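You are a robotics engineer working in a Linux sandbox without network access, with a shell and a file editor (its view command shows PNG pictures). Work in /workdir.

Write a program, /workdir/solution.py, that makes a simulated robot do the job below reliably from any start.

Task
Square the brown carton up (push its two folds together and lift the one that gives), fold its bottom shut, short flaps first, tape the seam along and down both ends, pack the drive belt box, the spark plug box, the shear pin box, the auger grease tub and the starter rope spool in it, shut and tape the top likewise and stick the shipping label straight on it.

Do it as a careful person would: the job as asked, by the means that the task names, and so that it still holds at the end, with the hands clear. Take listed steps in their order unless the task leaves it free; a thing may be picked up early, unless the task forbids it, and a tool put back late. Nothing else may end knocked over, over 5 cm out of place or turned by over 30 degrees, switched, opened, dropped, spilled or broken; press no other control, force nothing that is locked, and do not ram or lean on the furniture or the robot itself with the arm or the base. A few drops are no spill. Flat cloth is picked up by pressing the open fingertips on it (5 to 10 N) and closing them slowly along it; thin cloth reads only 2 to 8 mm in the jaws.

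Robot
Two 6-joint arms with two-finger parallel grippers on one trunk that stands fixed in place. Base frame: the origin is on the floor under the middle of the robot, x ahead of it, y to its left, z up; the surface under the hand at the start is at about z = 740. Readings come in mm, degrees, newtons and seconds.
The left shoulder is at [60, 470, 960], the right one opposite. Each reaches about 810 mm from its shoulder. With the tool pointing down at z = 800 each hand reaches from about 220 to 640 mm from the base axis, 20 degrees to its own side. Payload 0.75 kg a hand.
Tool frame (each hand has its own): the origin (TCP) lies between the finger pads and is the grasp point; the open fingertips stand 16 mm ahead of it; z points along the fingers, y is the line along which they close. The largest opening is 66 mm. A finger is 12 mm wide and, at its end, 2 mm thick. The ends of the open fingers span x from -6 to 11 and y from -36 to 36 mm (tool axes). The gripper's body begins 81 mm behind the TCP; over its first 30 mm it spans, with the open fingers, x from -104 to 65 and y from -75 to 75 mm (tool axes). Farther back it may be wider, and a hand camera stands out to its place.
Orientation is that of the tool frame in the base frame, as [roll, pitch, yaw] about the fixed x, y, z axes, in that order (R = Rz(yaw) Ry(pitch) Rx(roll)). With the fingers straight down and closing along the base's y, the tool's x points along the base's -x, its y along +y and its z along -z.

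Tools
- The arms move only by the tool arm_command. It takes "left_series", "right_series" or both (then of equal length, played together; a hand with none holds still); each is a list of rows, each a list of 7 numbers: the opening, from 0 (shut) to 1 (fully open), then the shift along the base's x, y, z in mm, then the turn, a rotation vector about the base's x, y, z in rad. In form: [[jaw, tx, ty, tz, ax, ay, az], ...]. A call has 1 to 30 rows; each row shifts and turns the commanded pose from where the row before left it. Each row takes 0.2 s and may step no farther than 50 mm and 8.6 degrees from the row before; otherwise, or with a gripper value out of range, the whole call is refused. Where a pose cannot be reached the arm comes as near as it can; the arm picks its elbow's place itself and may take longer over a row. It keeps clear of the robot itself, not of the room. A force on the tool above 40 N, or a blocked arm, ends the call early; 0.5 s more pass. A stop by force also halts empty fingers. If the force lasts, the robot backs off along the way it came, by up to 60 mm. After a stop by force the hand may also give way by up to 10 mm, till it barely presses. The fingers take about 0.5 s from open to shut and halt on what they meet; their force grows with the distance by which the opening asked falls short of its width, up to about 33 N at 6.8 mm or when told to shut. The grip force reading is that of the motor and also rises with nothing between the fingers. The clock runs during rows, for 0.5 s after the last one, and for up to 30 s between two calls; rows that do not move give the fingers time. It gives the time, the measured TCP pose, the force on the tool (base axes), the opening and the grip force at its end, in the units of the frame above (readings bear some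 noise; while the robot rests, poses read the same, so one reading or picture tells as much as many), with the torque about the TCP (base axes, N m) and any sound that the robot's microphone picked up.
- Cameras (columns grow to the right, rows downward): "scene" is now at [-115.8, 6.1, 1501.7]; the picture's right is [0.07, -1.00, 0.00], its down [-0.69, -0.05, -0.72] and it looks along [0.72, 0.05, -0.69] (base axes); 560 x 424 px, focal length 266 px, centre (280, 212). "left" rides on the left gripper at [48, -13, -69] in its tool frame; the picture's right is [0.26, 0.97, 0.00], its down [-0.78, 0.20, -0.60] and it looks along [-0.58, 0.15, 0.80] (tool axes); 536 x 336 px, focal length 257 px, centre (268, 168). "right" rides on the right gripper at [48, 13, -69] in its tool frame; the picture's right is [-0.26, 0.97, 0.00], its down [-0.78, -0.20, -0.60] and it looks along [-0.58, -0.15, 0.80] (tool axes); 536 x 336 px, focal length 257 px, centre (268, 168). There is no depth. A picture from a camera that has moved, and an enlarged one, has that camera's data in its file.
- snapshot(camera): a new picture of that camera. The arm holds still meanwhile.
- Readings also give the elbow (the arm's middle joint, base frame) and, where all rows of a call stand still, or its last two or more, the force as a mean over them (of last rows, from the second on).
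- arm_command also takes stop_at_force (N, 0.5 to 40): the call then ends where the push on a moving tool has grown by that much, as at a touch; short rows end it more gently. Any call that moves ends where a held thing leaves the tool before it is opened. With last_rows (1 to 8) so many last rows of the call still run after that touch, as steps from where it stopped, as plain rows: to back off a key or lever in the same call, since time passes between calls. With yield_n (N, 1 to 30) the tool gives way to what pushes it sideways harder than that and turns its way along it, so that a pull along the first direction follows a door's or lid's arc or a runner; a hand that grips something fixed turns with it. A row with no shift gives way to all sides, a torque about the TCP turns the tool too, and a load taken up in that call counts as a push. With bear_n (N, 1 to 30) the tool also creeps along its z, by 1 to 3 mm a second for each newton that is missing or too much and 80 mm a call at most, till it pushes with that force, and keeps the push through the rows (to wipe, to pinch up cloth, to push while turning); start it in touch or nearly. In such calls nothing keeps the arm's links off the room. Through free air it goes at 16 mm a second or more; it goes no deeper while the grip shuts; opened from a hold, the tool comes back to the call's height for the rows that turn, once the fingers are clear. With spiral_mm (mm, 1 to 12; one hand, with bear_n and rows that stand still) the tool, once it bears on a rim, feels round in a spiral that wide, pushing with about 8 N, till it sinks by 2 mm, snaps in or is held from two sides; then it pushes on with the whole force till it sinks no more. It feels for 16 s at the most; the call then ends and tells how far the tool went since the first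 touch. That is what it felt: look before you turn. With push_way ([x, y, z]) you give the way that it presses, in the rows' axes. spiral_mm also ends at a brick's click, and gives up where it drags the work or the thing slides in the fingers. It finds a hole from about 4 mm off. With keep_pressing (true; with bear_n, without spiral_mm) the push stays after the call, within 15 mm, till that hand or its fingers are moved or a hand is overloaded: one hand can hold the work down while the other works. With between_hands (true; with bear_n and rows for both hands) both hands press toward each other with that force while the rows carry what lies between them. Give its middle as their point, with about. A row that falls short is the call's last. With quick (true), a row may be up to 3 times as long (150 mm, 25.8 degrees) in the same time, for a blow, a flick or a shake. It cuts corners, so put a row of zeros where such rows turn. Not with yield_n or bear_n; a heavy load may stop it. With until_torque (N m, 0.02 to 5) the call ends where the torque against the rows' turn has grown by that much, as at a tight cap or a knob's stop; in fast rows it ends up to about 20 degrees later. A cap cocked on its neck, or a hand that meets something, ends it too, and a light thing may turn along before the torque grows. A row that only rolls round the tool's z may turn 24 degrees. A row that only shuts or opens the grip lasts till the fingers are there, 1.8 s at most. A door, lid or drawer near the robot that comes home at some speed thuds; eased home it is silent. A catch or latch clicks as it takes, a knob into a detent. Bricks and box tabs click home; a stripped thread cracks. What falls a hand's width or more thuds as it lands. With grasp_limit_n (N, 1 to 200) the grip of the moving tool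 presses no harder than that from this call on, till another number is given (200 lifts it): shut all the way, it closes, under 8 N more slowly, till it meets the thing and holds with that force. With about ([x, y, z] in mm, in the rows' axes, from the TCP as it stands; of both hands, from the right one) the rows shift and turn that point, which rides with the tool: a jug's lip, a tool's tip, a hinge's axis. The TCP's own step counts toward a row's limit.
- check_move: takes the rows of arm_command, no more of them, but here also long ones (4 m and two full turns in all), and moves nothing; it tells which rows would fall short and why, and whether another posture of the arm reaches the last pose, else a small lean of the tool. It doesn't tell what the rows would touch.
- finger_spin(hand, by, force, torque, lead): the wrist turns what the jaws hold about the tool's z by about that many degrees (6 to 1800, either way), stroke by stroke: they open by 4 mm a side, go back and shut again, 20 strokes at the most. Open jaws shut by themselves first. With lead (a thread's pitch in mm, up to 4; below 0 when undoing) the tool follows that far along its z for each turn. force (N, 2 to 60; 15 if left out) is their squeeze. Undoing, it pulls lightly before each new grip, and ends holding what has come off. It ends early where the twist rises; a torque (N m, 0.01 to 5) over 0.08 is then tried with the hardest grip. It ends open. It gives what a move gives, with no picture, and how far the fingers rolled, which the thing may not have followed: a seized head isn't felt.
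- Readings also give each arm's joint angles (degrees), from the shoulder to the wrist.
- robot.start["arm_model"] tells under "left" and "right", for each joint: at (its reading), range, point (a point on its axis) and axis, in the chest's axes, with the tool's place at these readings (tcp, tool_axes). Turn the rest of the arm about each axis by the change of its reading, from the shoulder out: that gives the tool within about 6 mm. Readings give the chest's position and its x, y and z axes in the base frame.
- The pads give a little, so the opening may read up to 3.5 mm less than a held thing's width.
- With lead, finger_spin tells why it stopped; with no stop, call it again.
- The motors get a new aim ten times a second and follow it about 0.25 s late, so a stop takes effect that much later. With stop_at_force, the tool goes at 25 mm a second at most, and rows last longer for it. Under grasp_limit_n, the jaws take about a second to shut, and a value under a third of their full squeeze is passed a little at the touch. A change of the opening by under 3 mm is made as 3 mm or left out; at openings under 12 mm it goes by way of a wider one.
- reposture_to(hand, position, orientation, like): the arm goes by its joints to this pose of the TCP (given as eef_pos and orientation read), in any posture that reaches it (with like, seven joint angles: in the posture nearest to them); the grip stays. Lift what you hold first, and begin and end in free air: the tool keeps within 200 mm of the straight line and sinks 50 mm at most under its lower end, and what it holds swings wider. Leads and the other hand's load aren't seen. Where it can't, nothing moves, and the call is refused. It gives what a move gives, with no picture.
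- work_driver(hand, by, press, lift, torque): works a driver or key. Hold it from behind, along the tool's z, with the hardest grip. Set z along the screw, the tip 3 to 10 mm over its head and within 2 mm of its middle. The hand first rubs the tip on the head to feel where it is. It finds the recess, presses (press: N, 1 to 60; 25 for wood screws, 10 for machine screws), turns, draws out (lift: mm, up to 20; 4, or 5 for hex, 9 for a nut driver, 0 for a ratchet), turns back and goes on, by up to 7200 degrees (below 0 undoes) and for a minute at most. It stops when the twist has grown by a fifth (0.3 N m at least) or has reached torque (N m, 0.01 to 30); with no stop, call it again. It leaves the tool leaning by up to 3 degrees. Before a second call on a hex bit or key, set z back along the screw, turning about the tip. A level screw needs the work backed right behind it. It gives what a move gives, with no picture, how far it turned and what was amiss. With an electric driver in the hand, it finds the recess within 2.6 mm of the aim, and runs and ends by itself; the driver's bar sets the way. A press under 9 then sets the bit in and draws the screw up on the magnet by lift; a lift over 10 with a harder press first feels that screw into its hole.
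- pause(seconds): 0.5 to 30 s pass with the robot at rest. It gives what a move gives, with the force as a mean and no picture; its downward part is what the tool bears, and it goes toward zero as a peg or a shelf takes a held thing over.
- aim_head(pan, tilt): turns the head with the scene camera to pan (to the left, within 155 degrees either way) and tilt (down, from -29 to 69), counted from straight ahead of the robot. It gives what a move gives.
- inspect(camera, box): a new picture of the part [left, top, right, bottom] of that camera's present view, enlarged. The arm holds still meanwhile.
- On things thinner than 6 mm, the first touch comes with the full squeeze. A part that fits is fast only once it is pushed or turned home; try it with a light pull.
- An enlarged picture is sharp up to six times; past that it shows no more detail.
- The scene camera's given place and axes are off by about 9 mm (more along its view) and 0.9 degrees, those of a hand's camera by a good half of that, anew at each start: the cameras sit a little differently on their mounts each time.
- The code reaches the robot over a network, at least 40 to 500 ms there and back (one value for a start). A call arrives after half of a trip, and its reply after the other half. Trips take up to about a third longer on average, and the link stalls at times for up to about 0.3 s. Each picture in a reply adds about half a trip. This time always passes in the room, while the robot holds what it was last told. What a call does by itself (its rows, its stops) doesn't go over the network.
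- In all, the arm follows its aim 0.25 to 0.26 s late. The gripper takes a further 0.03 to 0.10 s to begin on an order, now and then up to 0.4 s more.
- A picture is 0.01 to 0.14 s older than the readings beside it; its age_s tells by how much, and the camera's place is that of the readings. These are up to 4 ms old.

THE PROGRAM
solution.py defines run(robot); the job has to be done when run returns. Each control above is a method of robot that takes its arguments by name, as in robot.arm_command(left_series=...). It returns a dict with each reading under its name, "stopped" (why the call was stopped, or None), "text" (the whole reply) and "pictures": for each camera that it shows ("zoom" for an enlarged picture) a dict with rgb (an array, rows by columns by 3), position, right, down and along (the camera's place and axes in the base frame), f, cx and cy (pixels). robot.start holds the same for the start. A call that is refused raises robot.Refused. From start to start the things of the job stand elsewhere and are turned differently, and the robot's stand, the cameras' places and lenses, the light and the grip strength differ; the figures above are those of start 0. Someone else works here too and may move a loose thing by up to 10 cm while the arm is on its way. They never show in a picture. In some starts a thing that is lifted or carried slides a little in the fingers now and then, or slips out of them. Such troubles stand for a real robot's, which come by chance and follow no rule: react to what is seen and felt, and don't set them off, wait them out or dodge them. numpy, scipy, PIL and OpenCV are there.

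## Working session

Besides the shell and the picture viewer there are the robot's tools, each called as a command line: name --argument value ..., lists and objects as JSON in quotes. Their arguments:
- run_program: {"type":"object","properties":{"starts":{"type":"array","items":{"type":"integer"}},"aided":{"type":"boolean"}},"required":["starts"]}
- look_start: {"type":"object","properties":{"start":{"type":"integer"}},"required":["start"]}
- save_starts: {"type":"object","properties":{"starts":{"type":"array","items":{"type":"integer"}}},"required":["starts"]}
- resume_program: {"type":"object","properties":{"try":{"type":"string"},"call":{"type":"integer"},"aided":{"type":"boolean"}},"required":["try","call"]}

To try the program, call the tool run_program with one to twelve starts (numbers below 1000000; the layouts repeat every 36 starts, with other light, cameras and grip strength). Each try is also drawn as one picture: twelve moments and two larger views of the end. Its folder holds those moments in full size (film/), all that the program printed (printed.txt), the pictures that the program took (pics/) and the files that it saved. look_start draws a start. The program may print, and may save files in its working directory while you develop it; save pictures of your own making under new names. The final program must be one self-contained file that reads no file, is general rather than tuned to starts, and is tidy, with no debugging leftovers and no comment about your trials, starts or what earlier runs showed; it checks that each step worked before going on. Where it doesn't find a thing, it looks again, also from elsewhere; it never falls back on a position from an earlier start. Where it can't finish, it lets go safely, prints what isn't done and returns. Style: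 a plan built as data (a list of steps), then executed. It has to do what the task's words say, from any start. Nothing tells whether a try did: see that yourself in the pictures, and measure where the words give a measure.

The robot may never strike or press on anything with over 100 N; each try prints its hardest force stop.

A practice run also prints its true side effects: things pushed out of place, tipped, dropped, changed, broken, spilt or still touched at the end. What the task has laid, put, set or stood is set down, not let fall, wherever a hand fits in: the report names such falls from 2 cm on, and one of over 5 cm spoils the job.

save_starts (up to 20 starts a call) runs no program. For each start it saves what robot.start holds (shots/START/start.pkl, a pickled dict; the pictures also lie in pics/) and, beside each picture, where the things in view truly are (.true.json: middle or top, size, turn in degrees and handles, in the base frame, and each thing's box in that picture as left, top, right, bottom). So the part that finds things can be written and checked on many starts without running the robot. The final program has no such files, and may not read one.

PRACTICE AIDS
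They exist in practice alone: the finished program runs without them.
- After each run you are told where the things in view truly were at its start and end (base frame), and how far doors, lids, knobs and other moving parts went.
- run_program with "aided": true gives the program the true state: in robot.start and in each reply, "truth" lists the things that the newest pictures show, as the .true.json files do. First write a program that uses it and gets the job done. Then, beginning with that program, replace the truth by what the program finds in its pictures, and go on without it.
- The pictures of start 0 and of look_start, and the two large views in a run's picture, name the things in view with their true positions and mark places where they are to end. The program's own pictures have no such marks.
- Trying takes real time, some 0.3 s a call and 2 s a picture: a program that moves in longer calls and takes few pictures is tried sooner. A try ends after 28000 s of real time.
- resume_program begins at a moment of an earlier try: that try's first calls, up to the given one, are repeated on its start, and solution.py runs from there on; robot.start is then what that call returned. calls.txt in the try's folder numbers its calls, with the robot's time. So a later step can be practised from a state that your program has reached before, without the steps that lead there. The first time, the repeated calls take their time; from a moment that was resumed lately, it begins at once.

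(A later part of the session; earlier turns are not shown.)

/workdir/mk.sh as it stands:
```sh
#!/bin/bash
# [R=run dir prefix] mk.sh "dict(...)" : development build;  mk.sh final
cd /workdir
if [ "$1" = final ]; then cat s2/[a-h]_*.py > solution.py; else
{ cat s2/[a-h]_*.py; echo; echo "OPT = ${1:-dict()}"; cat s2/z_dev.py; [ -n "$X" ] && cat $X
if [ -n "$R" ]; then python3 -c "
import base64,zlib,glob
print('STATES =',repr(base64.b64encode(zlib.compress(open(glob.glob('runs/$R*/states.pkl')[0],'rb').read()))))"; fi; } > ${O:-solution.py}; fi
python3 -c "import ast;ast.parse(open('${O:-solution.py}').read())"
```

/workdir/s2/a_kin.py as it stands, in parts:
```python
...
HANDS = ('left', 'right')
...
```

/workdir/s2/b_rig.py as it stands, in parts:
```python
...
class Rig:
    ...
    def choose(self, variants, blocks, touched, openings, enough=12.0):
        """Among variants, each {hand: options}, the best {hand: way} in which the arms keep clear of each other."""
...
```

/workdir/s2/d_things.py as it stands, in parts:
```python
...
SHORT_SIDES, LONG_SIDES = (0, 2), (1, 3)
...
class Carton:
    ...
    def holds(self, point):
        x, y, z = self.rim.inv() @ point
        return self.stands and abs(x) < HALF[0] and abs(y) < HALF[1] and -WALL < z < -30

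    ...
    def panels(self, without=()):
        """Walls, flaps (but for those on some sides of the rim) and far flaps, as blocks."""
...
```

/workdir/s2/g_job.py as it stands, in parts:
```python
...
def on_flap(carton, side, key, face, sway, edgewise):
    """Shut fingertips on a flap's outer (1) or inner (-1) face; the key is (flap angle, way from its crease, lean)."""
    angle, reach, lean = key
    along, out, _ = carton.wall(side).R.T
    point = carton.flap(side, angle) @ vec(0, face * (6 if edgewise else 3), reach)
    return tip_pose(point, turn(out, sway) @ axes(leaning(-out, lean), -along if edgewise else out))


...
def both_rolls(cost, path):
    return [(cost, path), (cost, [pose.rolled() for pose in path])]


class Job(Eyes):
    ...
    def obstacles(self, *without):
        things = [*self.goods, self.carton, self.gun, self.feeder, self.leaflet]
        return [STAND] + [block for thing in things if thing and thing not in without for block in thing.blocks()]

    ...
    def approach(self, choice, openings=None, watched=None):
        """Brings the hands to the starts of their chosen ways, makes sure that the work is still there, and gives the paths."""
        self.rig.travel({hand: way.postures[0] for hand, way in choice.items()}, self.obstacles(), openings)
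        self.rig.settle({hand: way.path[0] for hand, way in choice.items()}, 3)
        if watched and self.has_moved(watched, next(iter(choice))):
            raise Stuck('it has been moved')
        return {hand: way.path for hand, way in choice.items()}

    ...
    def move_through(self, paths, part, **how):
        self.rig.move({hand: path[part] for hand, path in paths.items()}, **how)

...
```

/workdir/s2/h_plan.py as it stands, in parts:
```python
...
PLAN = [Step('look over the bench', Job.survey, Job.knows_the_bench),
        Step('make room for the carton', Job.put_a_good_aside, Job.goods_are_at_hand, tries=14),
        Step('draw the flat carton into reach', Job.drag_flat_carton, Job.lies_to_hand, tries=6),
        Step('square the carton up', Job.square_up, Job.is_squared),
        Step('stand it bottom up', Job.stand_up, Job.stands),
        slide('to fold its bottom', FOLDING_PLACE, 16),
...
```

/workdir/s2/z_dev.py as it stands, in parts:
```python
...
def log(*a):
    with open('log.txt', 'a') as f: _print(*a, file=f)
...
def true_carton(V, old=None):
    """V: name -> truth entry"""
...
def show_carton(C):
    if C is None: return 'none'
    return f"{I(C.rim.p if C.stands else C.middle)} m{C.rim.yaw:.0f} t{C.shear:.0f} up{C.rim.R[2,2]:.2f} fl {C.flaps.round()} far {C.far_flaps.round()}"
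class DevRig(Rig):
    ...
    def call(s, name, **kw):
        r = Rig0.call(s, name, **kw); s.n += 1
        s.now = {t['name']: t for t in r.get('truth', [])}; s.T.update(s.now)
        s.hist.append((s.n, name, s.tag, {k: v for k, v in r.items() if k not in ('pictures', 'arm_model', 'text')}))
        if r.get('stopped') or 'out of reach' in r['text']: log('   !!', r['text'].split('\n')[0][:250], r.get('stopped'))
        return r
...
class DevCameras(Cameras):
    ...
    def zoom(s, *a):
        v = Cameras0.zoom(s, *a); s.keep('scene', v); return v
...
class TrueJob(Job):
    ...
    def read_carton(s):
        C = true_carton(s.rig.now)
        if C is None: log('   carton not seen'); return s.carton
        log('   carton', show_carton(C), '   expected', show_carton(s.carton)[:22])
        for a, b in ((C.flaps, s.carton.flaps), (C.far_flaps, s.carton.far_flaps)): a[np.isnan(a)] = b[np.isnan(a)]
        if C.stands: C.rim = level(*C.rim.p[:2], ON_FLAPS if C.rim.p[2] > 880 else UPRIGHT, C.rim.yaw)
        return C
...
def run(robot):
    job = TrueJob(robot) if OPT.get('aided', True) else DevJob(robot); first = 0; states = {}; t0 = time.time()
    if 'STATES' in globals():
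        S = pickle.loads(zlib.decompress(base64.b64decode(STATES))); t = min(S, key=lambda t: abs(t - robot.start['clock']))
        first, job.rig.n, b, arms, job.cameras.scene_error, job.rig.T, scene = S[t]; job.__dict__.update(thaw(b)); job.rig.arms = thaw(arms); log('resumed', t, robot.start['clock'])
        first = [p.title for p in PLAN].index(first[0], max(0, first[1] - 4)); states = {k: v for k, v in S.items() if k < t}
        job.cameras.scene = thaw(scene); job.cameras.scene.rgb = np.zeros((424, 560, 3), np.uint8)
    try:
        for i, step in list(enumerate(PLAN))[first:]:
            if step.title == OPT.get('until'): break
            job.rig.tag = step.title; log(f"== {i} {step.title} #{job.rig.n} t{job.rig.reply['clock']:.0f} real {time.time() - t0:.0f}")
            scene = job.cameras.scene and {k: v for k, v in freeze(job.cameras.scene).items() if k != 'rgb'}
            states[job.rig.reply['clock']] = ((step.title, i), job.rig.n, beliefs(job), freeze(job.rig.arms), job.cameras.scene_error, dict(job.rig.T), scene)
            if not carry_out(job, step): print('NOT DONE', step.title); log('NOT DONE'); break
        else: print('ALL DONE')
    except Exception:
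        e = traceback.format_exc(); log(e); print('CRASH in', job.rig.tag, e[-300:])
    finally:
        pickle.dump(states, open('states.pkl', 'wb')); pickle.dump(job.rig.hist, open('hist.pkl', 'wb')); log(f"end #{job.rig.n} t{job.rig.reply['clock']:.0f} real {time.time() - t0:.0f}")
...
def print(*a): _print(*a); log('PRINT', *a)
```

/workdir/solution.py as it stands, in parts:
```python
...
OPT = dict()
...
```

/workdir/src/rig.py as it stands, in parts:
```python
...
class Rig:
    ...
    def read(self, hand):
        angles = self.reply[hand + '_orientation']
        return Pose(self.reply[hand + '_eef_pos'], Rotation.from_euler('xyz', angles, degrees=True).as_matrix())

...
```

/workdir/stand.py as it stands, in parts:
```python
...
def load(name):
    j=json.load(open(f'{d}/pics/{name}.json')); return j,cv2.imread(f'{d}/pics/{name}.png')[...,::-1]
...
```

View /workdir/v/a.png

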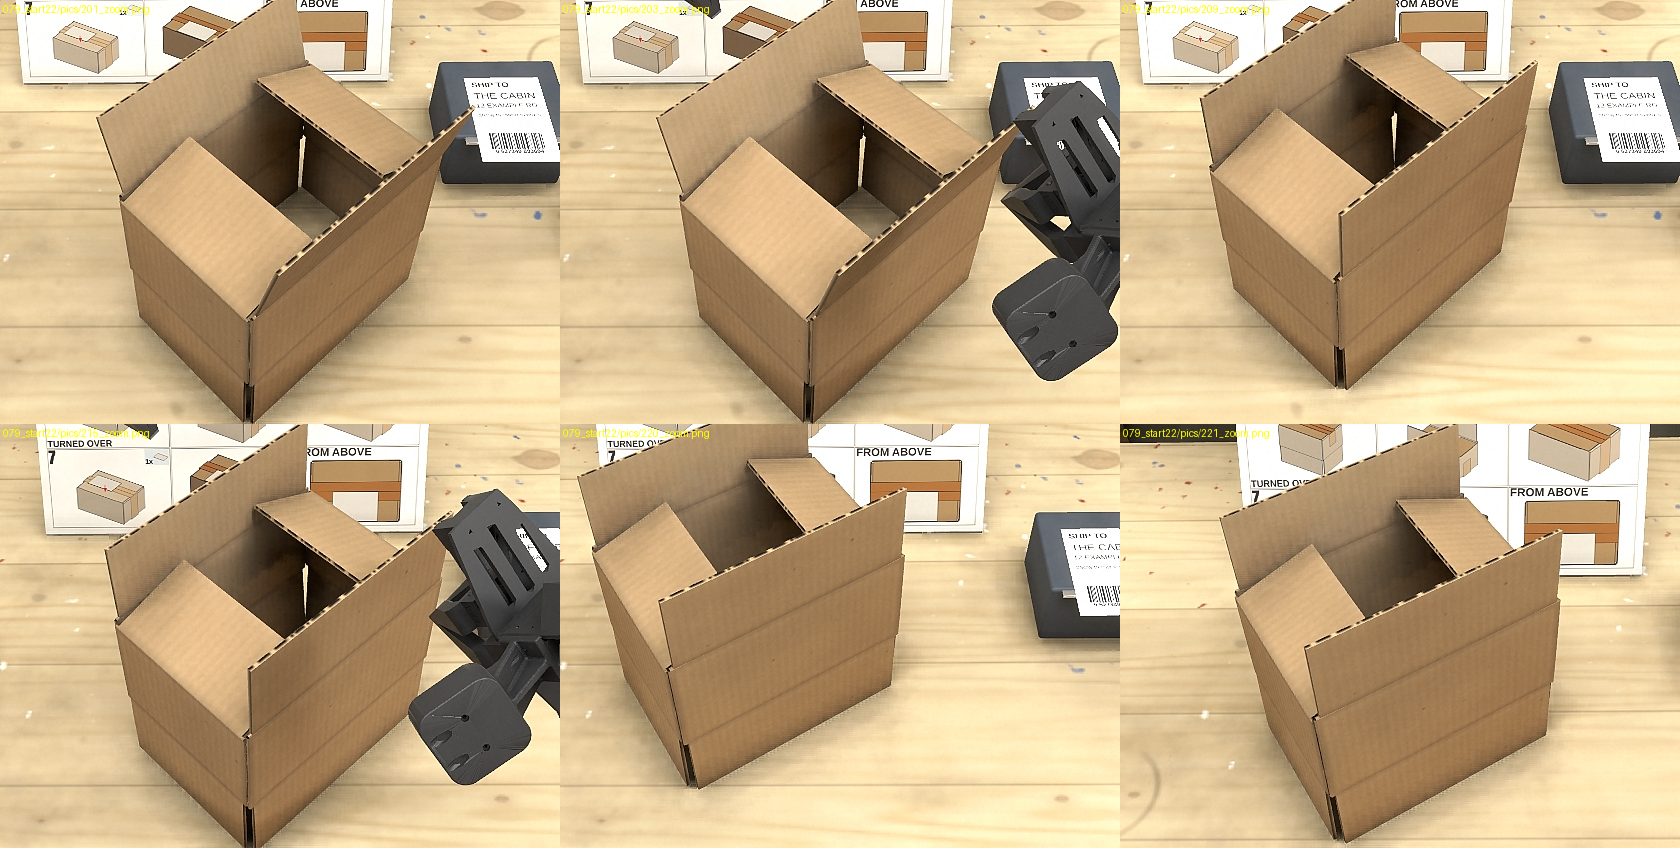

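```bash
cd /workdir; cut -c1-330 runs/040_start22/log.txt | tail -32; echo; cut -c1-330 runs/041_start22/log.txt | tail -22
```

```text
#0 t75 start || LBF=50 LW=87 RBF=52 RW=87 car 398 20 866 y141 t90
#1 t76 start
rim [346.5 -36.7 916.5] 141.0724564072077
#2 t77 spread above |l 270 73 1083 e -1 -2 13 F 2 -6 2 w0 |r 421 -154 1083 e 1 1 12 F 6 4 2 w0
   posture {'left': ([47, 29, 59, 23, 75, 92], 40), 'right': ([64, 5, 93, -16, 60, -164], 11)}
#4 t86 spread above |l 381 13 1028 e 0 1 -4 F -6 7 -3 w0 |r 306 -82 1036 e -2 0 3 F 2 5 1 w0
#5 t87 spread above |l 382 11 1030 e 1 -1 -3 F 6 -7 3 w0 |r 307 -81 1033 e -1 0 -1 F 3 5 2 w0
#6 t88 spread (16, 62, 25) |l 380 13 988 e -1 1 -1 F 5 -6 2 w0 |r 306 -83 990 e 0 -1 2 F 2 1 4 w0 || LBF=50 LW=86 RBF=52 RW=86 car 398 19 866 y141 t90
#7 t90 spread (-10, 60, 25) |l 391 29 993 e -8 -5 2 F -1 -6 0 w0 |r 292 -102 993 e 2 1 2 F 4 8 2 w0 || BBF=-13 FBF=-11 LBF=50 LW=86 RBF=52 RW=86 car 395 17 867 y142 t90
#8 t91 spread (-40, 60, 25) |l 416 55 985 e -1 -2 4 F -3 -2 4 w0 |r 271 -127 981 e 0 0 1 F 5 8 0 w0 || BBF=-36 FBF=-39 LBF=50 LW=86 RBF=52 RW=86 car 393 12 866 y141 t90
#9 t92 spread (-65, 60, 25) |l 436 79 961 e 8 8 0 F 1 -2 2 w0 |r 259 -142 972 e -1 -1 10 F 0 1 1 w0 || BBF=-17 FBF=-14 LBF=50 LW=85 RBF=52 RW=85 car 373 -15 898 y142 t103
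#10 t94 spread (-90, 58, 25) |l 432 76 936 e 0 0 0 F 2 -2 3 w0 |r 253 -147 925 e -3 -2 -12 F 0 0 2 w0 || BBF=-16 FBF=-14 LBF=50 LW=83 RBF=52 RW=83 car 359 -35 912 y144 t110
#13 t95 spread (-60, 60, 25) |l 427 69 960 e 0 1 -6 F -1 1 -3 w0 |r 262 -138 966 e 0 0 1 F 0 1 -4 w0 || BBF=-16 FBF=-14 LBF=50 LW=83 RBF=52 RW=83 car 373 -16 895 y144 t102
#14 t97 spread (-30, 110, 25) |l 429 67 1029 e 2 -2 0 F 0 0 -3 w0 |r 260 -138 1028 e -1 1 -1 F 0 0 -3 w0 || BBF=-16 FBF=-14 LBF=50 LW=83 RBF=52 RW=83 car 373 2 866 y148 t90
rim [325.2 -57.9 916.5] 148.05524722379658
#16 t98 short above |l 429 157 1035 e 0 0 6 F 6 -4 1 w0 |r 261 -225 1032 e 1 2 4 F 2 3 3 w0
   posture {'left': ([82, 9, 87, -12, 75, -128], 30), 'right': ([29, 33, 49, 19, 94, 61], 30)}
#18 t108 short above |l 162 43 1029 e 0 -1 2 F 1 -5 0 w0 |r 488 -163 1017 e 1 -1 -10 F -5 -2 -2 w0
#19 t109 short above |l 161 44 1028 e -1 0 1 F 1 -6 1 w0 |r 488 -162 1023 e 1 0 -4 F 8 4 3 w0
#20 t112 short (10, 95, 15) |l 235 -1 1020 e -1 1 -3 F -2 6 -2 w0 |r 413 -116 1025 e 0 0 3 F 6 5 2 w0
#21 t113 short (40, 58, 15) |l 256 -14 977 e 1 0 1 F 0 -1 3 w0 |r 391 -104 979 e -3 0 3 F 5 3 1 w0
#22 t114 short (70, 55, 15) |l 267 -23 952 e -2 0 0 F -2 6 0 w0 |r 380 -97 953 e 0 -1 1 F 1 0 2 w0 || BBF=-16 FBF=-14 LBF=65 LW=83 RBF=66 RW=83 car 373 2 866 y148 t90
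#23 t116 short (100, 55, 15) |l 277 -24 937 e 3 2 13 F -3 6 15 w0 |r 379 -95 934 e 4 -2 10 F 1 -6 15 w0 || BBF=-16 FBF=-16 LBF=83 LW=87 RBF=83 RW=87 car 375 5 866 y148 t90
#24 t117 short (120, 55, 8) |l 272 -25 897 e 0 0 -9 F -2 7 2 w0 |r 373 -93 900 e -4 1 -5 F 2 1 7 w0 || BBF=-20 FBF=-16 LBF=117 LW=88 RBF=130 RW=88 car 371 2 866 y148 t90
#25 t118 short (135, 55, 3) |l 268 -21 892 e 1 0 -1 F 0 6 2 w0 |r 378 -94 892 e -4 3 -1 F 1 2 4 w0 || FBF=-16 LBF=126 LW=87 RBF=140 RW=87 car 373 -2 866 y148 t90
#26 t119 short (150, 55, 0) |l 259 -17 885 e 1 -1 1 F 2 -3 3 w0 |r 389 -101 883 e -1 1 -1 F -1 4 5 w0 || FBF=-16 LBF=142 LW=88 RBF=154 RW=88 car 370 -4 866 y146 t90
#27 t120 short (162, 55, -3) |l 252 -11 880 e 2 0 2 F 6 -3 6 w0 |r 396 -106 878 e -2 1 0 F -3 4 6 w0 || FBF=-17 LBF=157 LW=88 RBF=162 RW=88 car 368 -4 866 y145 t90
#29 t121 short (130, 50, 5) |l 261 -19 892 e -4 1 -9 F 4 -8 1 w0 |r 387 -102 897 e 4 -4 -4 F -1 1 -1 w0 || FBF=-16 LBF=133 LW=89 RBF=143 RW=89 car 367 -4 866 y144 t90
#30 t123 short (90, 45, 15) |l 264 -21 933 e -2 -1 -1 F 3 -8 0 w0 |r 386 -100 931 e 3 -2 -2 F -1 0 -3 w0 || BBF=-16 FBF=-16 LBF=86 LW=88 RBF=88 RW=88 car 368 -4 866 y144 t90
#31 t125 short (20, 90, 15) |l 249 -13 1014 e 0 -3 0 F 1 1 -4 w0 |r 403 -108 1016 e 2 1 1 F -2 -1 -4 w0 || BBF=-16 FBF=-16 LBF=83 LW=88 RBF=87 RW=88 car 368 -4 866 y144 t90

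#1 t126 start
rim [321.  -64.5 916.5] 143.930590100419
#2 t128 long above |l 247 66 1062 e -2 -1 17 F 2 -6 2 w0 |r 404 -187 1058 e 2 1 11 F 5 3 1 w0
   posture {'left': ([33, 26, 79, 51, 68, -28], 39), 'right': ([78, -25, 141, -54, 39, 142], 19)}
#3 t133 long above |l 412 71 992 e -1 3 -4 F -3 2 0 w0 |r 221 -194 1003 e -2 -2 7 F 0 3 1 w0
#4 t134 long above |l 413 67 992 e 1 0 -3 F 7 -5 0 w0 |r 223 -192 991 e 0 0 -4 F 0 0 0 w0
#5 t136 long (-35, 58, 45) |l 390 38 976 e 0 1 3 F 0 0 2 w0 |r 245 -163 973 e 0 -1 0 F -1 -3 0 w0
#6 t137 long (0, 55, 45) |l 374 13 980 e 3 2 -2 F -4 7 0 w0 |r 264 -137 979 e -1 -1 -3 F -3 -5 -1 w0 || BBF=-6 FBF=-6 LBF=83 LW=87 RBF=87 RW=87 car 370 -2 866 y145 t90
#7 t138 long (15, 55, 45) |l 366 1 982 e 3 1 1 F -2 8 0 w0 |r 273 -124 980 e 0 0 -1 F -4 -8 -1 w0 || FBF=15 LBF=84 LW=89 RBF=87 RW=89 car 376 5 866 y144 t90
#8 t139 long (30, 55, 45) |l 359 -9 979 e 4 2 3 F 0 9 2 w0 |r 280 -113 977 e 0 0 1 F -5 -7 1 w0 || BBF=19 FBF=26 LBF=84 LW=90 RBF=87 RW=90 car 374 6 866 y144 t90
#9 t140 long (45, 52, 45) |l 350 -20 968 e 0 -1 2 F 3 4 5 w0 |r 287 -104 970 e 0 1 4 F -6 -7 5 w0 || BBF=32 FBF=43 LBF=86 LW=90 RBF=87 RW=90 car 375 8 866 y143 t90
#10 t141 long (60, 50, 45) |l 343 -27 959 e -2 -2 4 F 5 0 6 w0 |r 292 -97 960 e 1 3 6 F -3 -5 9 w0 || BBF=50 FBF=55 LBF=87 LW=90 RBF=88 RW=90 car 375 8 866 y143 t90
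#11 t142 long (75, 48, 42) |l 336 -32 945 e -6 -3 2 F 2 -3 8 w0 |r 294 -95 944 e 1 1 2 F -1 -2 9 w0 || BBF=73 FBF=69 LBF=89 LW=90 RBF=88 RW=90 car 374 6 866 y143 t90
#12 t144 long (88, 48, 42) |l 337 -32 931 e -4 -1 -1 F 1 -3 7 w0 |r 294 -94 934 e 0 0 1 F 1 3 11 w0 || BBF=90 FBF=82 LBF=90 LW=90 RBF=90 RW=90 car 373 6 866 y143 t90
#15 t145 long (40, 60, 45) |l 350 -18 962 e 2 2 -13 F 1 -1 -3 w0 |r 285 -108 965 e -2 -4 -10 F 3 4 -1 w0 || BBF=46 FBF=43 LBF=87 LW=90 RBF=87 RW=90 car 373 3 866 y143 t90
#16 t148 long (0, 110, 45) |l 373 10 1037 e 1 -1 0 F 1 -2 -2 w0 |r 264 -135 1036 e 0 1 -1 F 0 1 -3 w0 || BBF=46 FBF=41 LBF=86 LW=90 RBF=87 RW=90 car 373 3 866 y143 t90
rim [326.6 -58.  916.5] 143.13010235415598
#18 t150 press above |r 264 -305 1071 e 0 0 4 F 2 2 2 w0
   posture {'left': ([71, 22, 74, -19, 60, 40], 40)}
#19 t153 press above |l 291 -32 1009 e -1 0 -1 F 3 -8 1 w66
#20 t155 press |l 291 -29 941 e -2 3 7 F -4 2 26 w65 || BBF=87 FBF=90 LBF=90 LW=89 RBF=90 RW=89 car 374 3 866 y143 t90
None
```

```bash
cd /workdir; for s in 3 12 18; do echo ---- $s; cut -c1-230 runs/079_start$s/log.txt | sed -n '/square the carton/,/stand it/p' | head -40; done
```

```text
---- 3
== 3 square the carton up #138 t186 real 260
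  #139 |l 369 243 786 e 0 1 0 F 1 0 3 w0 |r 377 -130 799 e 0 -1 3 F -3 -3 1 w66 || 374 41 747 m91 t2 up-0.00 fl [ 0.  0. nan  0.] far [ 0.  0. nan  0.] 
  #140 |r 377 -129 795 e 0 0 -1 F -4 -4 2 w66 
  #142 |l 370 241 741 e 0 -1 0 F -2 2 2 w0 |r 375 -129 751 e -2 0 1 F -5 -5 10 w66 
  #143 |l 370 241 740 e 0 0 0 F 2 -1 13 w0 |r 375 -129 751 e 0 0 0 F -1 -2 15 w66 
  #144 |r 377 -129 757 e 2 0 -2 F -2 0 -2 w66 
  #145 |l 373 231 741 e 2 5 0 F -5 15 12 w0 |r 375 -108 761 e -1 4 4 F -5 -11 4 w66 || 374 40 747 m91 t2 up-0.00 fl [ 0.  0. nan  0.] far [ 0.  0. nan  0.] 
  #146 |l 375 230 743 e 2 -1 2 F -2 10 -2 w0 |r 376 -109 770 e 0 -1 -2 F 0 -11 -4 w66 || 375 40 751 m91 t2 up0.00 fl [ 0.  0. nan  0.] far [ 0.  0. nan  0.] 
  #147 |l 377 230 742 e 4 1 2 F -2 12 1 w0 |r 377 -109 786 e 1 -1 -2 F 0 -12 -3 w66 || 377 40 760 m91 t2 up-0.00 fl [ 0.  0. nan  0.] far [ 0.  0. nan  0.] 
  #148 |l 377 227 744 e 4 3 1 F -2 13 -3 w0 |r 377 -109 810 e 1 -4 -2 F 1 -12 -2 w66 || 377 38 772 m91 t2 up0.00 fl [ 0.  0. nan  0.] far [ 0.  0. nan  0.] 
  #149 |l 377 223 740 e 3 11 -2 F -7 23 10 w0 |r 378 -107 841 e 3 -6 -2 F 0 -12 -2 w66 || 377 38 786 m91 t2 up0.00 fl [ 0.  0. nan  0.] far [ 0.  0. nan  0.] 
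   !! clock: 201.3 stopped in row 3 (left hand): the force on the tool passed its limit at 40 N (the readings are from after the stop); the commanded pose is now the measured one
  #150 |l 378 220 741 e 5 26 -2 F 0 0 2 w0 |r 381 -107 855 e 6 -14 -17 F 1 -3 2 w66 || 380 35 793 m91 t7 up0.00 fl [ 0.  0. nan  0.] far [ 0.  0. nan  0.] 
PRINT Trouble as I square the carton up: a move ended early: stopped in row 3 (left hand): the force on the tool passed its limit at 40 N (the readings are from after the stop); the commanded pose is now the measured one.
  #151 |l 376 243 814 e -2 1 -2 F 4 -1 -3 w0 || 380 29 747 m91 t2 up0.00 fl [ 0.  0. nan  0.] far [ 0. -0. nan  0.] 
  #152 |r 379 -124 923 e -2 -1 -9 F 1 2 -3 w66 
  #153 |r 356 -443 1024 e 0 1 -1 F 5 0 1 w66 |l 357 444 1025 e 1 0 1 F 1 -1 -3 w0 || 379 29 746 m91 t2 up-0.00 fl [ 0. nan nan nan] far [ 0. nan nan nan] 
   carton 379 29 746 m91 t2 up-0.00 fl [ 0. nan nan nan] far [ 0. nan nan nan]    expected 374 41 746 m91 t2 up-0
  #155 |l 374 230 784 e -1 0 -2 F 2 -2 2 w0 |r 384 -142 797 e 1 -1 1 F -3 -2 2 w66 || 380 29 747 m91 t2 up0.00 fl [ 0.  0. nan  0.] far [ 0. -0. nan  0.] 
  #157 |l 375 230 741 e 0 0 0 F -4 2 2 w0 |r 381 -142 751 e -2 -1 1 F -4 -6 8 w66 
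  #158 |l 375 229 740 e 0 0 -1 F 1 -1 8 w0 |r 381 -142 751 e 0 0 0 F 0 -2 17 w66 
  #159 |r 382 -140 757 e 1 2 -2 F -1 -1 -4 w66 
  #160 |l 377 219 740 e 2 3 0 F -5 13 6 w0 |r 381 -121 760 e -1 3 3 F -5 -10 5 w66 || 380 28 747 m91 t2 up-0.00 fl [ 0.  0. nan  0.] far [ 0.  0. nan  0.] 
  #161 |l 380 218 742 e 3 -1 2 F -2 10 -4 w0 |r 381 -122 768 e 0 -1 -3 F -1 -11 -4 w66 || 382 27 751 m91 t2 up0.00 fl [ 0.  0. nan  0.] far [ 0.  0. nan  0.] 
  #162 |l 382 217 742 e 4 0 2 F -2 11 0 w0 |r 381 -121 785 e 0 -2 -1 F 1 -11 -3 w66 || 383 27 759 m91 t2 up0.00 fl [ 0.  0. nan  0.] far [ 0.  0. nan  0.] 
  #163 |l 380 214 743 e 2 3 0 F -3 12 -3 w0 |r 383 -121 809 e 2 -4 -2 F 0 -11 -2 w66 || 382 25 772 m91 t2 up0.01 fl [ 0.  0. nan  0.] far [ 0.  0. nan  0.] 
  #164 |l 381 210 741 e 3 10 -1 F -7 22 8 w0 |r 385 -120 839 e 4 -7 -3 F 1 -12 -1 w66 || 384 24 786 m91 t2 up0.00 fl [ 0.  0. nan  0.] far [ 0.  0. nan  0.] 
  #165 |l 379 182 742 e 1 0 0 F -2 6 2 w0 |r 382 -107 871 e 1 -2 0 F -1 -5 -1 w66 || 381 17 802 m91 t50 up0.00 fl [ 0.  0. nan  0.] far [ 0.  0. nan  0.] 
  #166 |l 379 153 741 e 0 0 -1 F -3 6 1 w0 |r 380 -94 896 e -1 -1 0 F 0 -2 -2 w66 || 380 9 814 m91 t69 up-0.00 fl [ 0.  0. nan  0.] far [ 0.  0. nan  0.] 
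  #167 |l 383 125 741 e 3 4 -1 F -5 13 3 w0 |r 380 -81 906 e 0 -2 -1 F -4 -10 3 w66 || 382 1 820 m91 t86 up-0.00 fl [ 0.  0. nan  0.] far [ 0.  0. nan  0.] 
  #168 |r 380 -82 906 e 0 -3 -1 F 5 -2 25 w65 || 382 0 820 m90 t86 up-0.00 fl [ 0.  0. nan  0.] far [ 0.  0. nan  0.] 
  #169 |l 383 254 912 e 2 -1 1 F -1 0 -4 w0 || 382 0 819 m90 t85 up-0.00 fl [ 0.  0. nan  0.] far [ 0.  0. nan  0.] 
  #170 |r 379 -55 907 e 0 1 -1 F -2 -4 14 w65 || 382 14 818 m90 t95 up-0.00 fl [ 0.  0. nan  0.] far [ 0.  0. nan  0.] 
  #171 |r 379 -28 903 e -1 2 -1 F 0 -3 13 w65 || 382 28 816 m90 t106 up-0.00 fl [ 0.  0. nan  0.] far [ 0.  0. nan  0.] 
  #172 |r 373 0 868 e -5 -6 -20 F -4 -5 3 w66 || 376 24 799 m91 t133 up0.00 fl [ 0.  0. nan  0.] far [ 0.  0. nan  0.] 
  #173 |r 381 30 865 e 3 -7 0 F -6 -13 19 w66 || 384 52 796 m91 t135 up-0.00 fl [ 0.  0. nan  0.] far [ 0.  0. nan  0.] 
  #174 |r 380 -88 907 e 0 0 4 F 5 5 4 w66 || 382 -6 819 m91 t85 up-0.00 fl [ 0.  0. nan  0.] far [ 0.  0. nan  0.] 
  #175 |r 382 -110 956 e 1 -1 -1 F 0 1 -4 w66 || 382 -12 818 m91 t81 up-0.00 fl [ 0.  0. nan  0.] far [ 0.  0. nan  0.] 
  #176 |r 355 -442 1023 e -1 2 -1 F 4 1 1 w66 |l 354 445 1021 e -2 1 -3 F 0 0 -4 w0 || 382 -12 818 m91 t81 up-0.00 fl [ 0. nan nan  0.] far [ 0. nan nan nan] 
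   carton 382 -12 818 m91 t81 up-0.00 fl [ 0. nan  0. nan] far [ 0. nan  0. nan]    expected 380 -4 817 m91 t82 up0
---- 12
== 3 square the carton up #138 t196 real 266
  #139 |l 370 249 787 e 1 0 1 F 1 -1 3 w0 |r 369 -122 796 e 1 0 0 F -3 -4 1 w66 || 369 48 746 m90 t2 up-0.00 fl [0. 0. 0. 0.] far [ 0. nan nan  0.] 
  #141 |l 369 249 741 e 0 0 0 F -6 2 6 w0 |r 368 -123 753 e -1 -1 2 F -1 -2 12 w66 
  #142 |l 369 249 741 e 0 0 0 F 1 -1 11 w0 |r 368 -123 753 e 0 0 0 F -2 -3 20 w66 
  #143 |r 369 -121 758 e 1 2 -3 F 0 0 -2 w66 
  #144 |l 371 237 741 e 2 2 0 F -4 12 8 w0 |r 366 -103 759 e -3 2 1 F -5 -11 4 w66 || 369 50 746 m89 t2 up-0.00 fl [0. 0. 0. 0.] far [ 0. nan nan  0.] 
  #145 |l 371 237 741 e 0 0 0 F -2 12 -4 w0 |r 367 -103 768 e 1 -1 -2 F -1 -12 -4 w66 || 370 49 751 m90 t2 up-0.00 fl [0. 0. 0. 0.] far [ 0. nan nan  0.] 
  #146 |l 373 236 741 e 2 1 0 F -1 12 0 w0 |r 367 -102 783 e 1 -1 -2 F 0 -11 -4 w66 || 371 49 759 m89 t2 up-0.01 fl [0. 0. 0. 0.] far [ 0. nan nan  0.] 
  #147 |l 373 233 742 e 3 3 -1 F -1 13 -5 w0 |r 367 -103 807 e 0 -3 -3 F 0 -13 -2 w66 || 370 48 771 m89 t2 up-0.00 fl [0. 0. 0. 0.] far [ 0. nan nan  0.] 
  #148 |l 374 229 741 e 3 10 -2 F -8 26 13 w0 |r 369 -101 837 e 2 -7 -3 F -1 -14 -1 w66 || 372 46 786 m89 t2 up-0.00 fl [0. 0. 0. 0.] far [ 0. nan nan  0.] 
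   !! clock: 210.0 stopped in row 3 (left hand): the force on the tool passed its limit at 42 N (the readings are from after the stop); the commanded pose is now the measured one
  #149 |l 375 223 741 e 5 23 -2 F -5 22 12 w0 |r 374 -104 852 e 8 -17 -18 F 1 -8 3 w66 || 375 42 793 m90 t2 up-0.00 fl [0. 0. 0. 0.] far [ 0. nan nan  0.] 
PRINT Trouble as I square the carton up: a move ended early: stopped in row 3 (left hand): the force on the tool passed its limit at 42 N (the readings are from after the stop); the commanded pose is now the measured one.
  #150 |l 372 251 811 e -3 5 -4 F 4 -2 -4 w0 || 373 41 746 m90 t2 up-0.00 fl [ 0.  0. -0.  0.] far [ 0. nan nan  0.] 
  #151 |r 368 -118 921 e -3 0 -8 F 0 0 -3 w66 || 373 41 746 m90 t2 up0.00 fl [ 0.  0. -0.  0.] far [ 0. -0. nan nan] 
  #152 |r 355 -444 1023 e -2 0 -1 F 4 1 2 w66 |l 358 444 1027 e 1 0 3 F 1 0 -4 w0 || 374 41 746 m90 t2 up-0.00 fl [ 0.  0. nan nan] far [ 0. nan nan nan] 
   carton 374 41 746 m90 t2 up-0.00 fl [ 0.  0. nan nan] far [ 0. nan nan nan]    expected 369 48 746 m90 t2 up0.
  #154 |l 373 242 785 e -1 0 -1 F 2 -1 2 w0 |r 375 -131 797 e 1 -2 1 F -4 -3 2 w66 || 373 41 746 m90 t2 up-0.00 fl [ 0.  0. -0.  0.] far [ 0. nan nan  0.] 
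  #156 |l 375 242 741 e 1 0 0 F -5 2 4 w0 |r 373 -129 753 e -1 0 2 F -9 -10 13 w66 
  #157 |l 376 242 741 e 1 0 0 F 1 -1 11 w0 |r 373 -129 753 e 0 0 0 F -1 -4 21 w66 
  #158 |r 374 -126 759 e 1 3 -2 F -1 0 -4 w66 
   !! clock: 223.7 stopped in row 3 (left hand): the force on the tool passed its limit at 40 N (the readings are from after the stop); the commanded pose is now the measured one
  #159 |l 377 237 741 e 1 9 0 F 1 -1 -1 w0 |r 372 -113 758 e -2 -2 -1 F 2 3 -1 w66 || 374 44 746 m90 t2 up-0.00 fl [ 0.  0. -0.  0.] far [ 0. nan nan  0.] 
PRINT Trouble as I square the carton up: a move ended early: stopped in row 3 (left hand): the force on the tool passed its limit at 40 N (the readings are from after the stop); the commanded pose is now the measured one.
  #160 |l 376 261 813 e -1 3 -3 F 0 0 -3 w0 
  #161 |r 372 -131 834 e 0 -1 0 F 0 1 -3 w66 
  #162 |r 356 -444 1023 e -1 0 -1 F 4 1 1 w66 |l 356 445 1023 e -1 1 -1 F 2 0 -2 w0 || 374 44 746 m90 t2 up-0.00 fl [ 0.  0. nan nan] far [ 0. nan nan nan] 
   carton 374 44 746 m90 t2 up-0.00 fl [ 0.  0. nan nan] far [ 0. nan nan nan]    expected 374 41 746 m90 t2 up-0
  #164 |l 373 244 785 e -1 -1 -1 F 1 1 2 w0 |r 373 -127 797 e 0 -1 1 F -3 -3 0 w66 || 374 44 746 m90 t2 up-0.00 fl [ 0.  0. -0.  0.] far [ 0. nan nan  0.] 
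  #166 |l 376 245 742 e 1 0 1 F -4 1 3 w0 |r 372 -126 753 e -1 0 2 F -2 -5 14 w66 
  #167 |l 377 245 741 e 1 0 -1 F 2 -3 8 w0 |r 372 -126 753 e 0 0 0 F -2 -3 15 w66 
  #168 |r 374 -125 760 e 2 1 0 F 2 1 -3 w66 
   !! clock: 237.2 stopped in row 3 (left hand): the force on the tool passed its limit at 40 N (the readings are from after the stop); the commanded pose is now the measured one
  #169 |l 379 236 741 e 2 5 0 F 2 0 0 w0 |r 371 -108 759 e -3 2 -1 F 3 2 0 w66 || 374 47 746 m89 t2 up-0.00 fl [ 0. nan -0.  0.] far [ 0.  0. nan  0.] 
PRINT Trouble as I square the carton up: a move ended early: stopped in row 3 (left hand): the force on the tool passed its limit at 40 N (the readings are from after the stop); the commanded pose is now the measured one.
  #170 |l 377 260 813 e -2 2 -3 F 0 -1 -3 w0 || 374 47 746 m89 t2 up-0.00 fl [ 0.  0. -0.  0.] far [ 0. nan nan  0.] 
  #171 |r 369 -129 834 e -2 -3 -2 F 1 1 -4 w66 
  #172 |r 358 -443 1024 e 1 1 0 F 4 1 2 w66 |l 357 444 1026 e 1 0 2 F 1 0 -3 w0 || 374 47 746 m89 t2 up-0.00 fl [ 0.  0. nan nan] far [ 0. nan nan nan] 
   carton 374 47 746 m89 t2 up-0.00 fl [ 0.  0. nan nan] far [ 0. nan nan nan]    expected 374 44 746 m90 t2 up-0
PRINT NOT DONE square the carton up
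---- 18
== 3 square the carton up #167 t242 real 332
  #168 |l 371 241 786 e 1 0 0 F 1 0 2 w0 |r 374 -133 797 e 0 -2 2 F -4 -3 2 w66 || 372 40 747 m91 t2 up-0.00 fl [ 0.  0. nan  0.] far [ 0.  0. nan  0.] 
  #169 |r 374 -129 794 e 0 1 -1 F -3 -4 2 w66 
  #171 |l 371 241 743 e 1 0 2 F -3 2 1 w0 |r 374 -132 752 e -1 -2 2 F -1 -2 11 w66 
  #172 |l 371 241 741 e 0 1 -2 F 3 -3 9 w0 |r 374 -133 752 e 0 0 0 F 0 -1 17 w65 
  #173 |r 375 -132 758 e 1 1 -1 F 1 0 -3 w66 
  #174 |l 374 228 741 e 3 1 0 F -4 12 9 w0 |r 374 -110 762 e -1 5 4 F -4 -8 4 w66 || 373 43 747 m91 t2 up-0.00 fl [ 0.  0. nan  0.] far [ 0.  0. nan  0.] 
  #175 |l 375 226 742 e 1 -2 1 F -2 12 -3 w0 |r 374 -112 769 e 0 -2 -3 F -1 -12 -3 w66 || 374 41 751 m91 t2 up-0.00 fl [ 0.  0. nan  0.] far [ 0.  0. nan  0.] 
  #176 |l 377 226 743 e 4 0 1 F -3 14 0 w0 |r 375 -111 785 e 1 -1 -3 F 0 -14 -4 w66 || 375 41 759 m90 t2 up-0.01 fl [ 0.  0. nan  0.] far [ 0.  0. nan  0.] 
  #177 |l 378 223 744 e 4 2 1 F -3 14 -4 w0 |r 376 -111 811 e 2 -4 -2 F 0 -12 -2 w66 || 376 40 773 m90 t2 up-0.01 fl [ 0.  0. nan  0.] far [ 0.  0. nan  0.] 
  #178 |l 378 219 741 e 5 9 -2 F -8 22 10 w0 |r 377 -108 841 e 4 -5 -2 F 0 -12 -2 w66 || 377 39 786 m90 t11 up-0.00 fl [ 0.  0. nan  0.] far [ 0.  0. nan  0.] 
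  #179 |l 374 191 741 e 0 1 -2 F -3 6 1 w0 |r 374 -94 872 e 0 0 -1 F 0 -4 -2 w66 || 374 32 802 m91 t50 up0.00 fl [ 0.  0. nan  0.] far [ 0.  0. nan  0.] 
  #180 |l 374 160 742 e -1 -3 -1 F -2 5 1 w0 |r 372 -81 897 e -2 2 0 F 0 -2 -2 w66 || 372 23 815 m91 t70 up-0.00 fl [ 0.  0. nan  0.] far [ 0.  0. nan  0.] 
  #181 |l 377 134 741 e 3 3 -1 F -6 12 7 w0 |r 372 -68 907 e -2 1 -2 F -4 -9 3 w66 || 374 16 820 m90 t86 up0.00 fl [ 0.  0. nan  0.] far [ 0.  0. nan  0.] 
  #182 |r 372 -70 906 e -2 0 -3 F 2 -2 23 w65 || 374 16 820 m89 t86 up0.00 fl [ 0.  0. nan  0.] far [ 0.  0. nan  0.] 
  #183 |l 377 264 911 e 1 0 -1 F 1 0 -3 w0 || 374 15 819 m90 t85 up0.00 fl [ 0.  0. nan  0.] far [ 0.  0. nan  0.] 
  #184 |r 372 -44 906 e -1 2 -2 F -1 -4 12 w65 || 374 29 818 m90 t95 up0.00 fl [ 0.  0. nan  0.] far [ 0.  0. nan  0.] 
  #185 |r 372 -17 902 e -1 3 -2 F 0 -2 12 w65 || 374 42 816 m90 t106 up-0.00 fl [ 0.  0. nan  0.] far [ 0.  0. nan  0.] 
  #186 |r 366 12 869 e -6 -4 -21 F -4 -4 2 w65 || 367 40 799 m90 t132 up0.00 fl [ 0.  0. nan  0.] far [ 0.  0. nan  0.] 
  #187 |r 373 41 864 e 1 -6 -2 F -4 -12 18 w66 || 374 66 796 m90 t135 up-0.00 fl [ 0.  0. nan  0.] far [ 0.  0. nan  0.] 
  #188 |r 374 -75 907 e 1 3 3 F 2 5 2 w66 || 374 11 819 m91 t84 up-0.00 fl [ 0.  0. nan  0.] far [ 0.  0. nan  0.] 
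  #189 |r 375 -93 957 e 1 2 1 F 0 0 -3 w66 || 374 7 818 m91 t81 up-0.00 fl [ 0.  0. nan  0.] far [ 0.  0. nan  0.] 
  #190 |r 355 -443 1023 e -2 1 -2 F 5 1 1 w66 |l 354 442 1022 e -3 -2 -2 F 2 -1 -2 w0 || 374 7 818 m91 t81 up-0.00 fl [ 0. nan nan nan] far [ 0. nan nan nan] 
   carton 374 6 818 m91 t81 up-0.00 fl [ 0. nan  0. nan] far [ 0. nan -0. nan]    expected 373 7 817 m91 t82 up0.
== 4 stand it bottom up #191 t279 real 385
```

```bash
cd /workdir; python3 - <<'E'
import re
s=open('s2/z_dev.py').read()
s=s.replace("""    try:
        for i, step in list(enumerate(PLAN))[first:]:
            if step.title == OPT.get('until'): break
""","""    try:
        for i, step in list(enumerate(PLAN))[first:]:
            if step.title == OPT.get('until'):
                if 'experiment' in globals(): experiment(job)
                break
""")
open('s2/z_dev.py','w').write(s)
E
cat > x_crease.py <<'E'
def keyed(job, sides, keys, face, edgewise, holds={}):
    carton = job.carton; carton.shear = 90
    variant = {hand: [option for sway in (0, -5, 5, -10, 10, -20, 20) for option in both_rolls(
            0.2 * abs(sway), [on_flap(carton, side, key, face, sway, edgewise) for key in keys])[:2 - edgewise]]
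            for hand, side in zip(HANDS, sides)}
    choice = job.rig.choose([variant], job.obstacles(carton), carton.panels(without=sides), dict.fromkeys(HANDS, 0), 12)
    paths = job.approach(choice, dict.fromkeys(HANDS, 0))
    for i in range(1, len(keys)):
        log('    key', keys[i])
        job.move_through(paths, i, step=12)
        if i in holds:
            job.rig.call('pause', seconds=holds[i]); log('    after hold', show_carton(true_carton(job.rig.now)))
    job.carton = job.read_carton()
def crease(job, a, hold, n=1):
    keys = [(30, 108, 15), (60, 58, 15), (100, 55, 15)] + [(120, 55, 8), (a, 55, 0), (100, 50, 10)] * n + [(40, 100, 15)]
    keyed(job, SHORT_SIDES, keys, 1, True, {4: hold})
def try_long(job):
    keys = [(-33, 108, 45), (-33, 60, 45), (0, 55, 45), (10, 55, 45), (20, 55, 45), (28, 55, 45), (-33, 60, 45), (-33, 108, 45)]
    keyed(job, (3, 1), keys, 1, False, {5: 4})
def experiment(job):
    job.cameras.zoom(job.carton.middle, 180)
    crease(job, 140, 0.5)
    crease(job, 140, 20)
    crease(job, 140, 0.5, 3)
    crease(job, 150, 0.5)
    try_long(job)
E
R=079_start22 X=x_crease.py ./mk.sh "dict(until='fold the short bottom flaps down')"; grep -n "" runs/079_start22/calls.txt | sed -n '146,154p' | cut -c1-150
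```

```text
146:146 200.9 s arm_command
147:147 202.8 s arm_command
148:148 209.4 s arm_command
149:149 211.0 s arm_command
150:150 212.4 s arm_command
151:151 213.5 s arm_command
152:152 217.0 s arm_command
153:153 217.1 s inspect
154:154 221.7 s arm_command
```

```bash
cd /workdir; python3 -c "
import pickle
S=pickle.load(open('runs/079_start22/states.pkl','rb'))
for t,v in S.items(): print(t,v[0],v[1])
"; grep -E " 25[0-9]\.[0-9] s" runs/079_start22/calls.txt; cat > rs.py <<'E'
# rs.py run-prefix : resume points (call numbers) of a run
import pickle,sys,glob
d=glob.glob('runs/'+sys.argv[1]+'*')[0]
S=pickle.load(open(d+'/states.pkl','rb'))
C=[l.split() for l in open(d+'/calls.txt') if l[0].isdigit()]
for t,v in S.items():
    c=[int(x[0]) for x in C if abs(float(x[1])-t)<0.06]
    print(d,round(t,1),v[0],'#',v[1],'call',c[-1:] )
E
python3 rs.py 079_start22; python3 rs.py 079_start12
```

```text
0.0 ('look over the bench', 0) 0
64.1 ('make room for the carton', 1) 47
141.9 ('draw the flat carton into reach', 2) 96
157.6 ('square the carton up', 3) 104
193.0 ('stand it bottom up', 4) 127
217.0 ('fold the short bottom flaps in', 6) 138
233.0 ('spread the long bottom flaps', 7) 144
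252.7 ('fold the short bottom flaps down', 8) 150
273.6 ('fold the long bottom flaps', 9) 155
163 251.9 s arm_command
164 252.7 s arm_command
165 252.8 s inspect
166 259.9 s arm_command
runs/079_start22 0.0 ('look over the bench', 0) # 0 call []
runs/079_start22 64.1 ('make room for the carton', 1) # 47 call [51]
runs/079_start22 141.9 ('draw the flat carton into reach', 2) # 96 call [110]
runs/079_start22 157.6 ('square the carton up', 3) # 104 call [118]
runs/079_start22 193.0 ('stand it bottom up', 4) # 127 call [141]
runs/079_start22 217.0 ('fold the short bottom flaps in', 6) # 138 call [152]
runs/079_start22 233.0 ('spread the long bottom flaps', 7) # 144 call [158]
runs/079_start22 252.7 ('fold the short bottom flaps down', 8) # 150 call [164]
runs/079_start22 273.6 ('fold the long bottom flaps', 9) # 155 call [169]
runs/079_start12 0.0 ('look over the bench', 0) # 0 call []
runs/079_start12 61.8 ('make room for the carton', 1) # 47 call [51]
runs/079_start12 159.0 ('draw the flat carton into reach', 2) # 120 call [134]
runs/079_start12 195.9 ('square the carton up', 3) # 138 call [152]
```

resume_program --try "079_start22" --call 164 --aided true

```text
start 22: the program ran to its end; ended at 360 s after 51 calls; force stops 0; side effects: none; picture: runs/080_start22/film.png
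truly, at the start (base frame, mm): drive belt box middle [562.0, 139.0, 753.0], turned -174.0 degrees; brown carton inside top [325.0, 70.0, 818.0], turned -90.0 degrees; spark plug box middle [374.0, 417.0, 752.0], turned 113.0 degrees; shear pin box middle [587.0, 270.0, 754.0], turned -155.0 degrees; auger grease tub middle [540.0, 34.0, 758.0], turned -16.0 degrees; starter rope spool middle [289.0, 379.0, 755.0], turned -103.0 degrees; shipping label middle [515.0, -275.0, 815.0], turned -90.0 degrees; brown carton back bottom flap middle [281.0, -80.0, 751.0], turned to 0.0 degrees (shut 90.0, open 0.0); brown carton back wall middle [370.0, -80.0, 751.0], turned to 178.0 degrees (shut 90.0, open 0.0); brown carton front bottom flap middle [281.0, 70.0, 742.0], turned to 0.0 degrees (shut 90.0, open 0.0); brown carton left bottom flap middle [285.0, 105.0, 748.0], turned to 0.0 degrees (shut 90.0, open 0.0); brown carton back top flap middle [459.0, -80.0, 751.0], turned to 0.0 degrees (shut 90.0, open 0.0); brown carton left wall middle [370.0, 105.0, 748.0], turned to 2.0 degrees (shut 90.0, open 0.0); brown carton front top flap middle [459.0, 70.0, 742.0], turned to 0.0 degrees (shut 90.0, open 0.0); brown carton left top flap middle [455.0, 105.0, 748.0], turned to 0.0 degrees (shut 90.0, open 0.0); label feeder middle [541.0, -275.0, 777.0], turned -90.0 degrees
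truly, at the end (base frame, mm): brown carton middle [400.0, 23.0, 866.0], turned 137.0 degrees; drive belt box middle [576.0, 546.0, 753.0], turned -171.0 degrees; brown carton inside top [348.0, -33.0, 911.0], turned 137.0 degrees; spark plug box middle [374.0, 417.0, 752.0], turned 113.0 degrees; shear pin box middle [428.0, 546.0, 754.0], turned -169.0 degrees; auger grease tub middle [324.0, 546.0, 758.0], turned -164.0 degrees; starter rope spool middle [289.0, 379.0, 755.0], turned -103.0 degrees; shipping label middle [515.0, -275.0, 815.0], turned -90.0 degrees; brown carton back bottom flap middle [294.0, -82.0, 955.0], turned to 6.8 degrees (shut 90.0, open 0.0); brown carton front bottom flap middle [397.0, 20.0, 955.0], turned to 6.9 degrees (shut 90.0, open 0.0); brown carton back wall middle [291.0, -85.0, 866.0], turned to 92.1 degrees (shut 90.0, open 0.0); brown carton right bottom flap middle [291.0, 18.0, 915.0], turned to 87.1 degrees (shut 90.0, open 0.0); brown carton left bottom flap middle [401.0, -81.0, 917.0], turned to 85.1 degrees (shut 90.0, open 0.0); brown carton right wall middle [264.0, 45.0, 866.0], turned to 87.9 degrees (shut 90.0, open 0.0); brown carton left wall middle [427.0, -108.0, 866.0], turned to 87.9 degrees (shut 90.0, open 0.0); brown carton back top flap middle [292.0, -84.0, 778.0], turned to 2.0 degrees (shut 90.0, open 0.0)
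truly, parts that move: brown carton back bottom flap turns from 90 (shut) to 0 (open) degrees: 0 at the start, -14.2 to 25.1 on the way, 6.8 at the end; brown carton back wall turns from 90 (shut) to 0 (open) degrees: 178 at the start, 45 to 178 on the way, 92.1 at the end; brown carton front bottom flap turns from 90 (shut) to 0 (open) degrees: 0 at the start, -15.2 to 25.9 on the way, 6.9 at the end; brown carton left bottom flap turns from 90 (shut) to 0 (open) degrees: 0 at the start, 0 to 146.3 on the way, 85.1 at the end; brown carton back top flap turns from 90 (shut) to 0 (open) degrees: 0 at the start, -0.7 to 2 on the way, 2 at the end; brown carton left wall turns from 90 (shut) to 0 (open) degrees: 2 at the start, 2 to 135 on the way, 87.9 at the end; brown carton front top flap turns from 90 (shut) to 0 (open) degrees: 0 at the start, 0 to 1.7 on the way, 1.1 at the end; brown carton left top flap turns from 90 (shut) to 0 (open) degrees: 0 at the start, 0 to 0 on the way, -0 at the end
```

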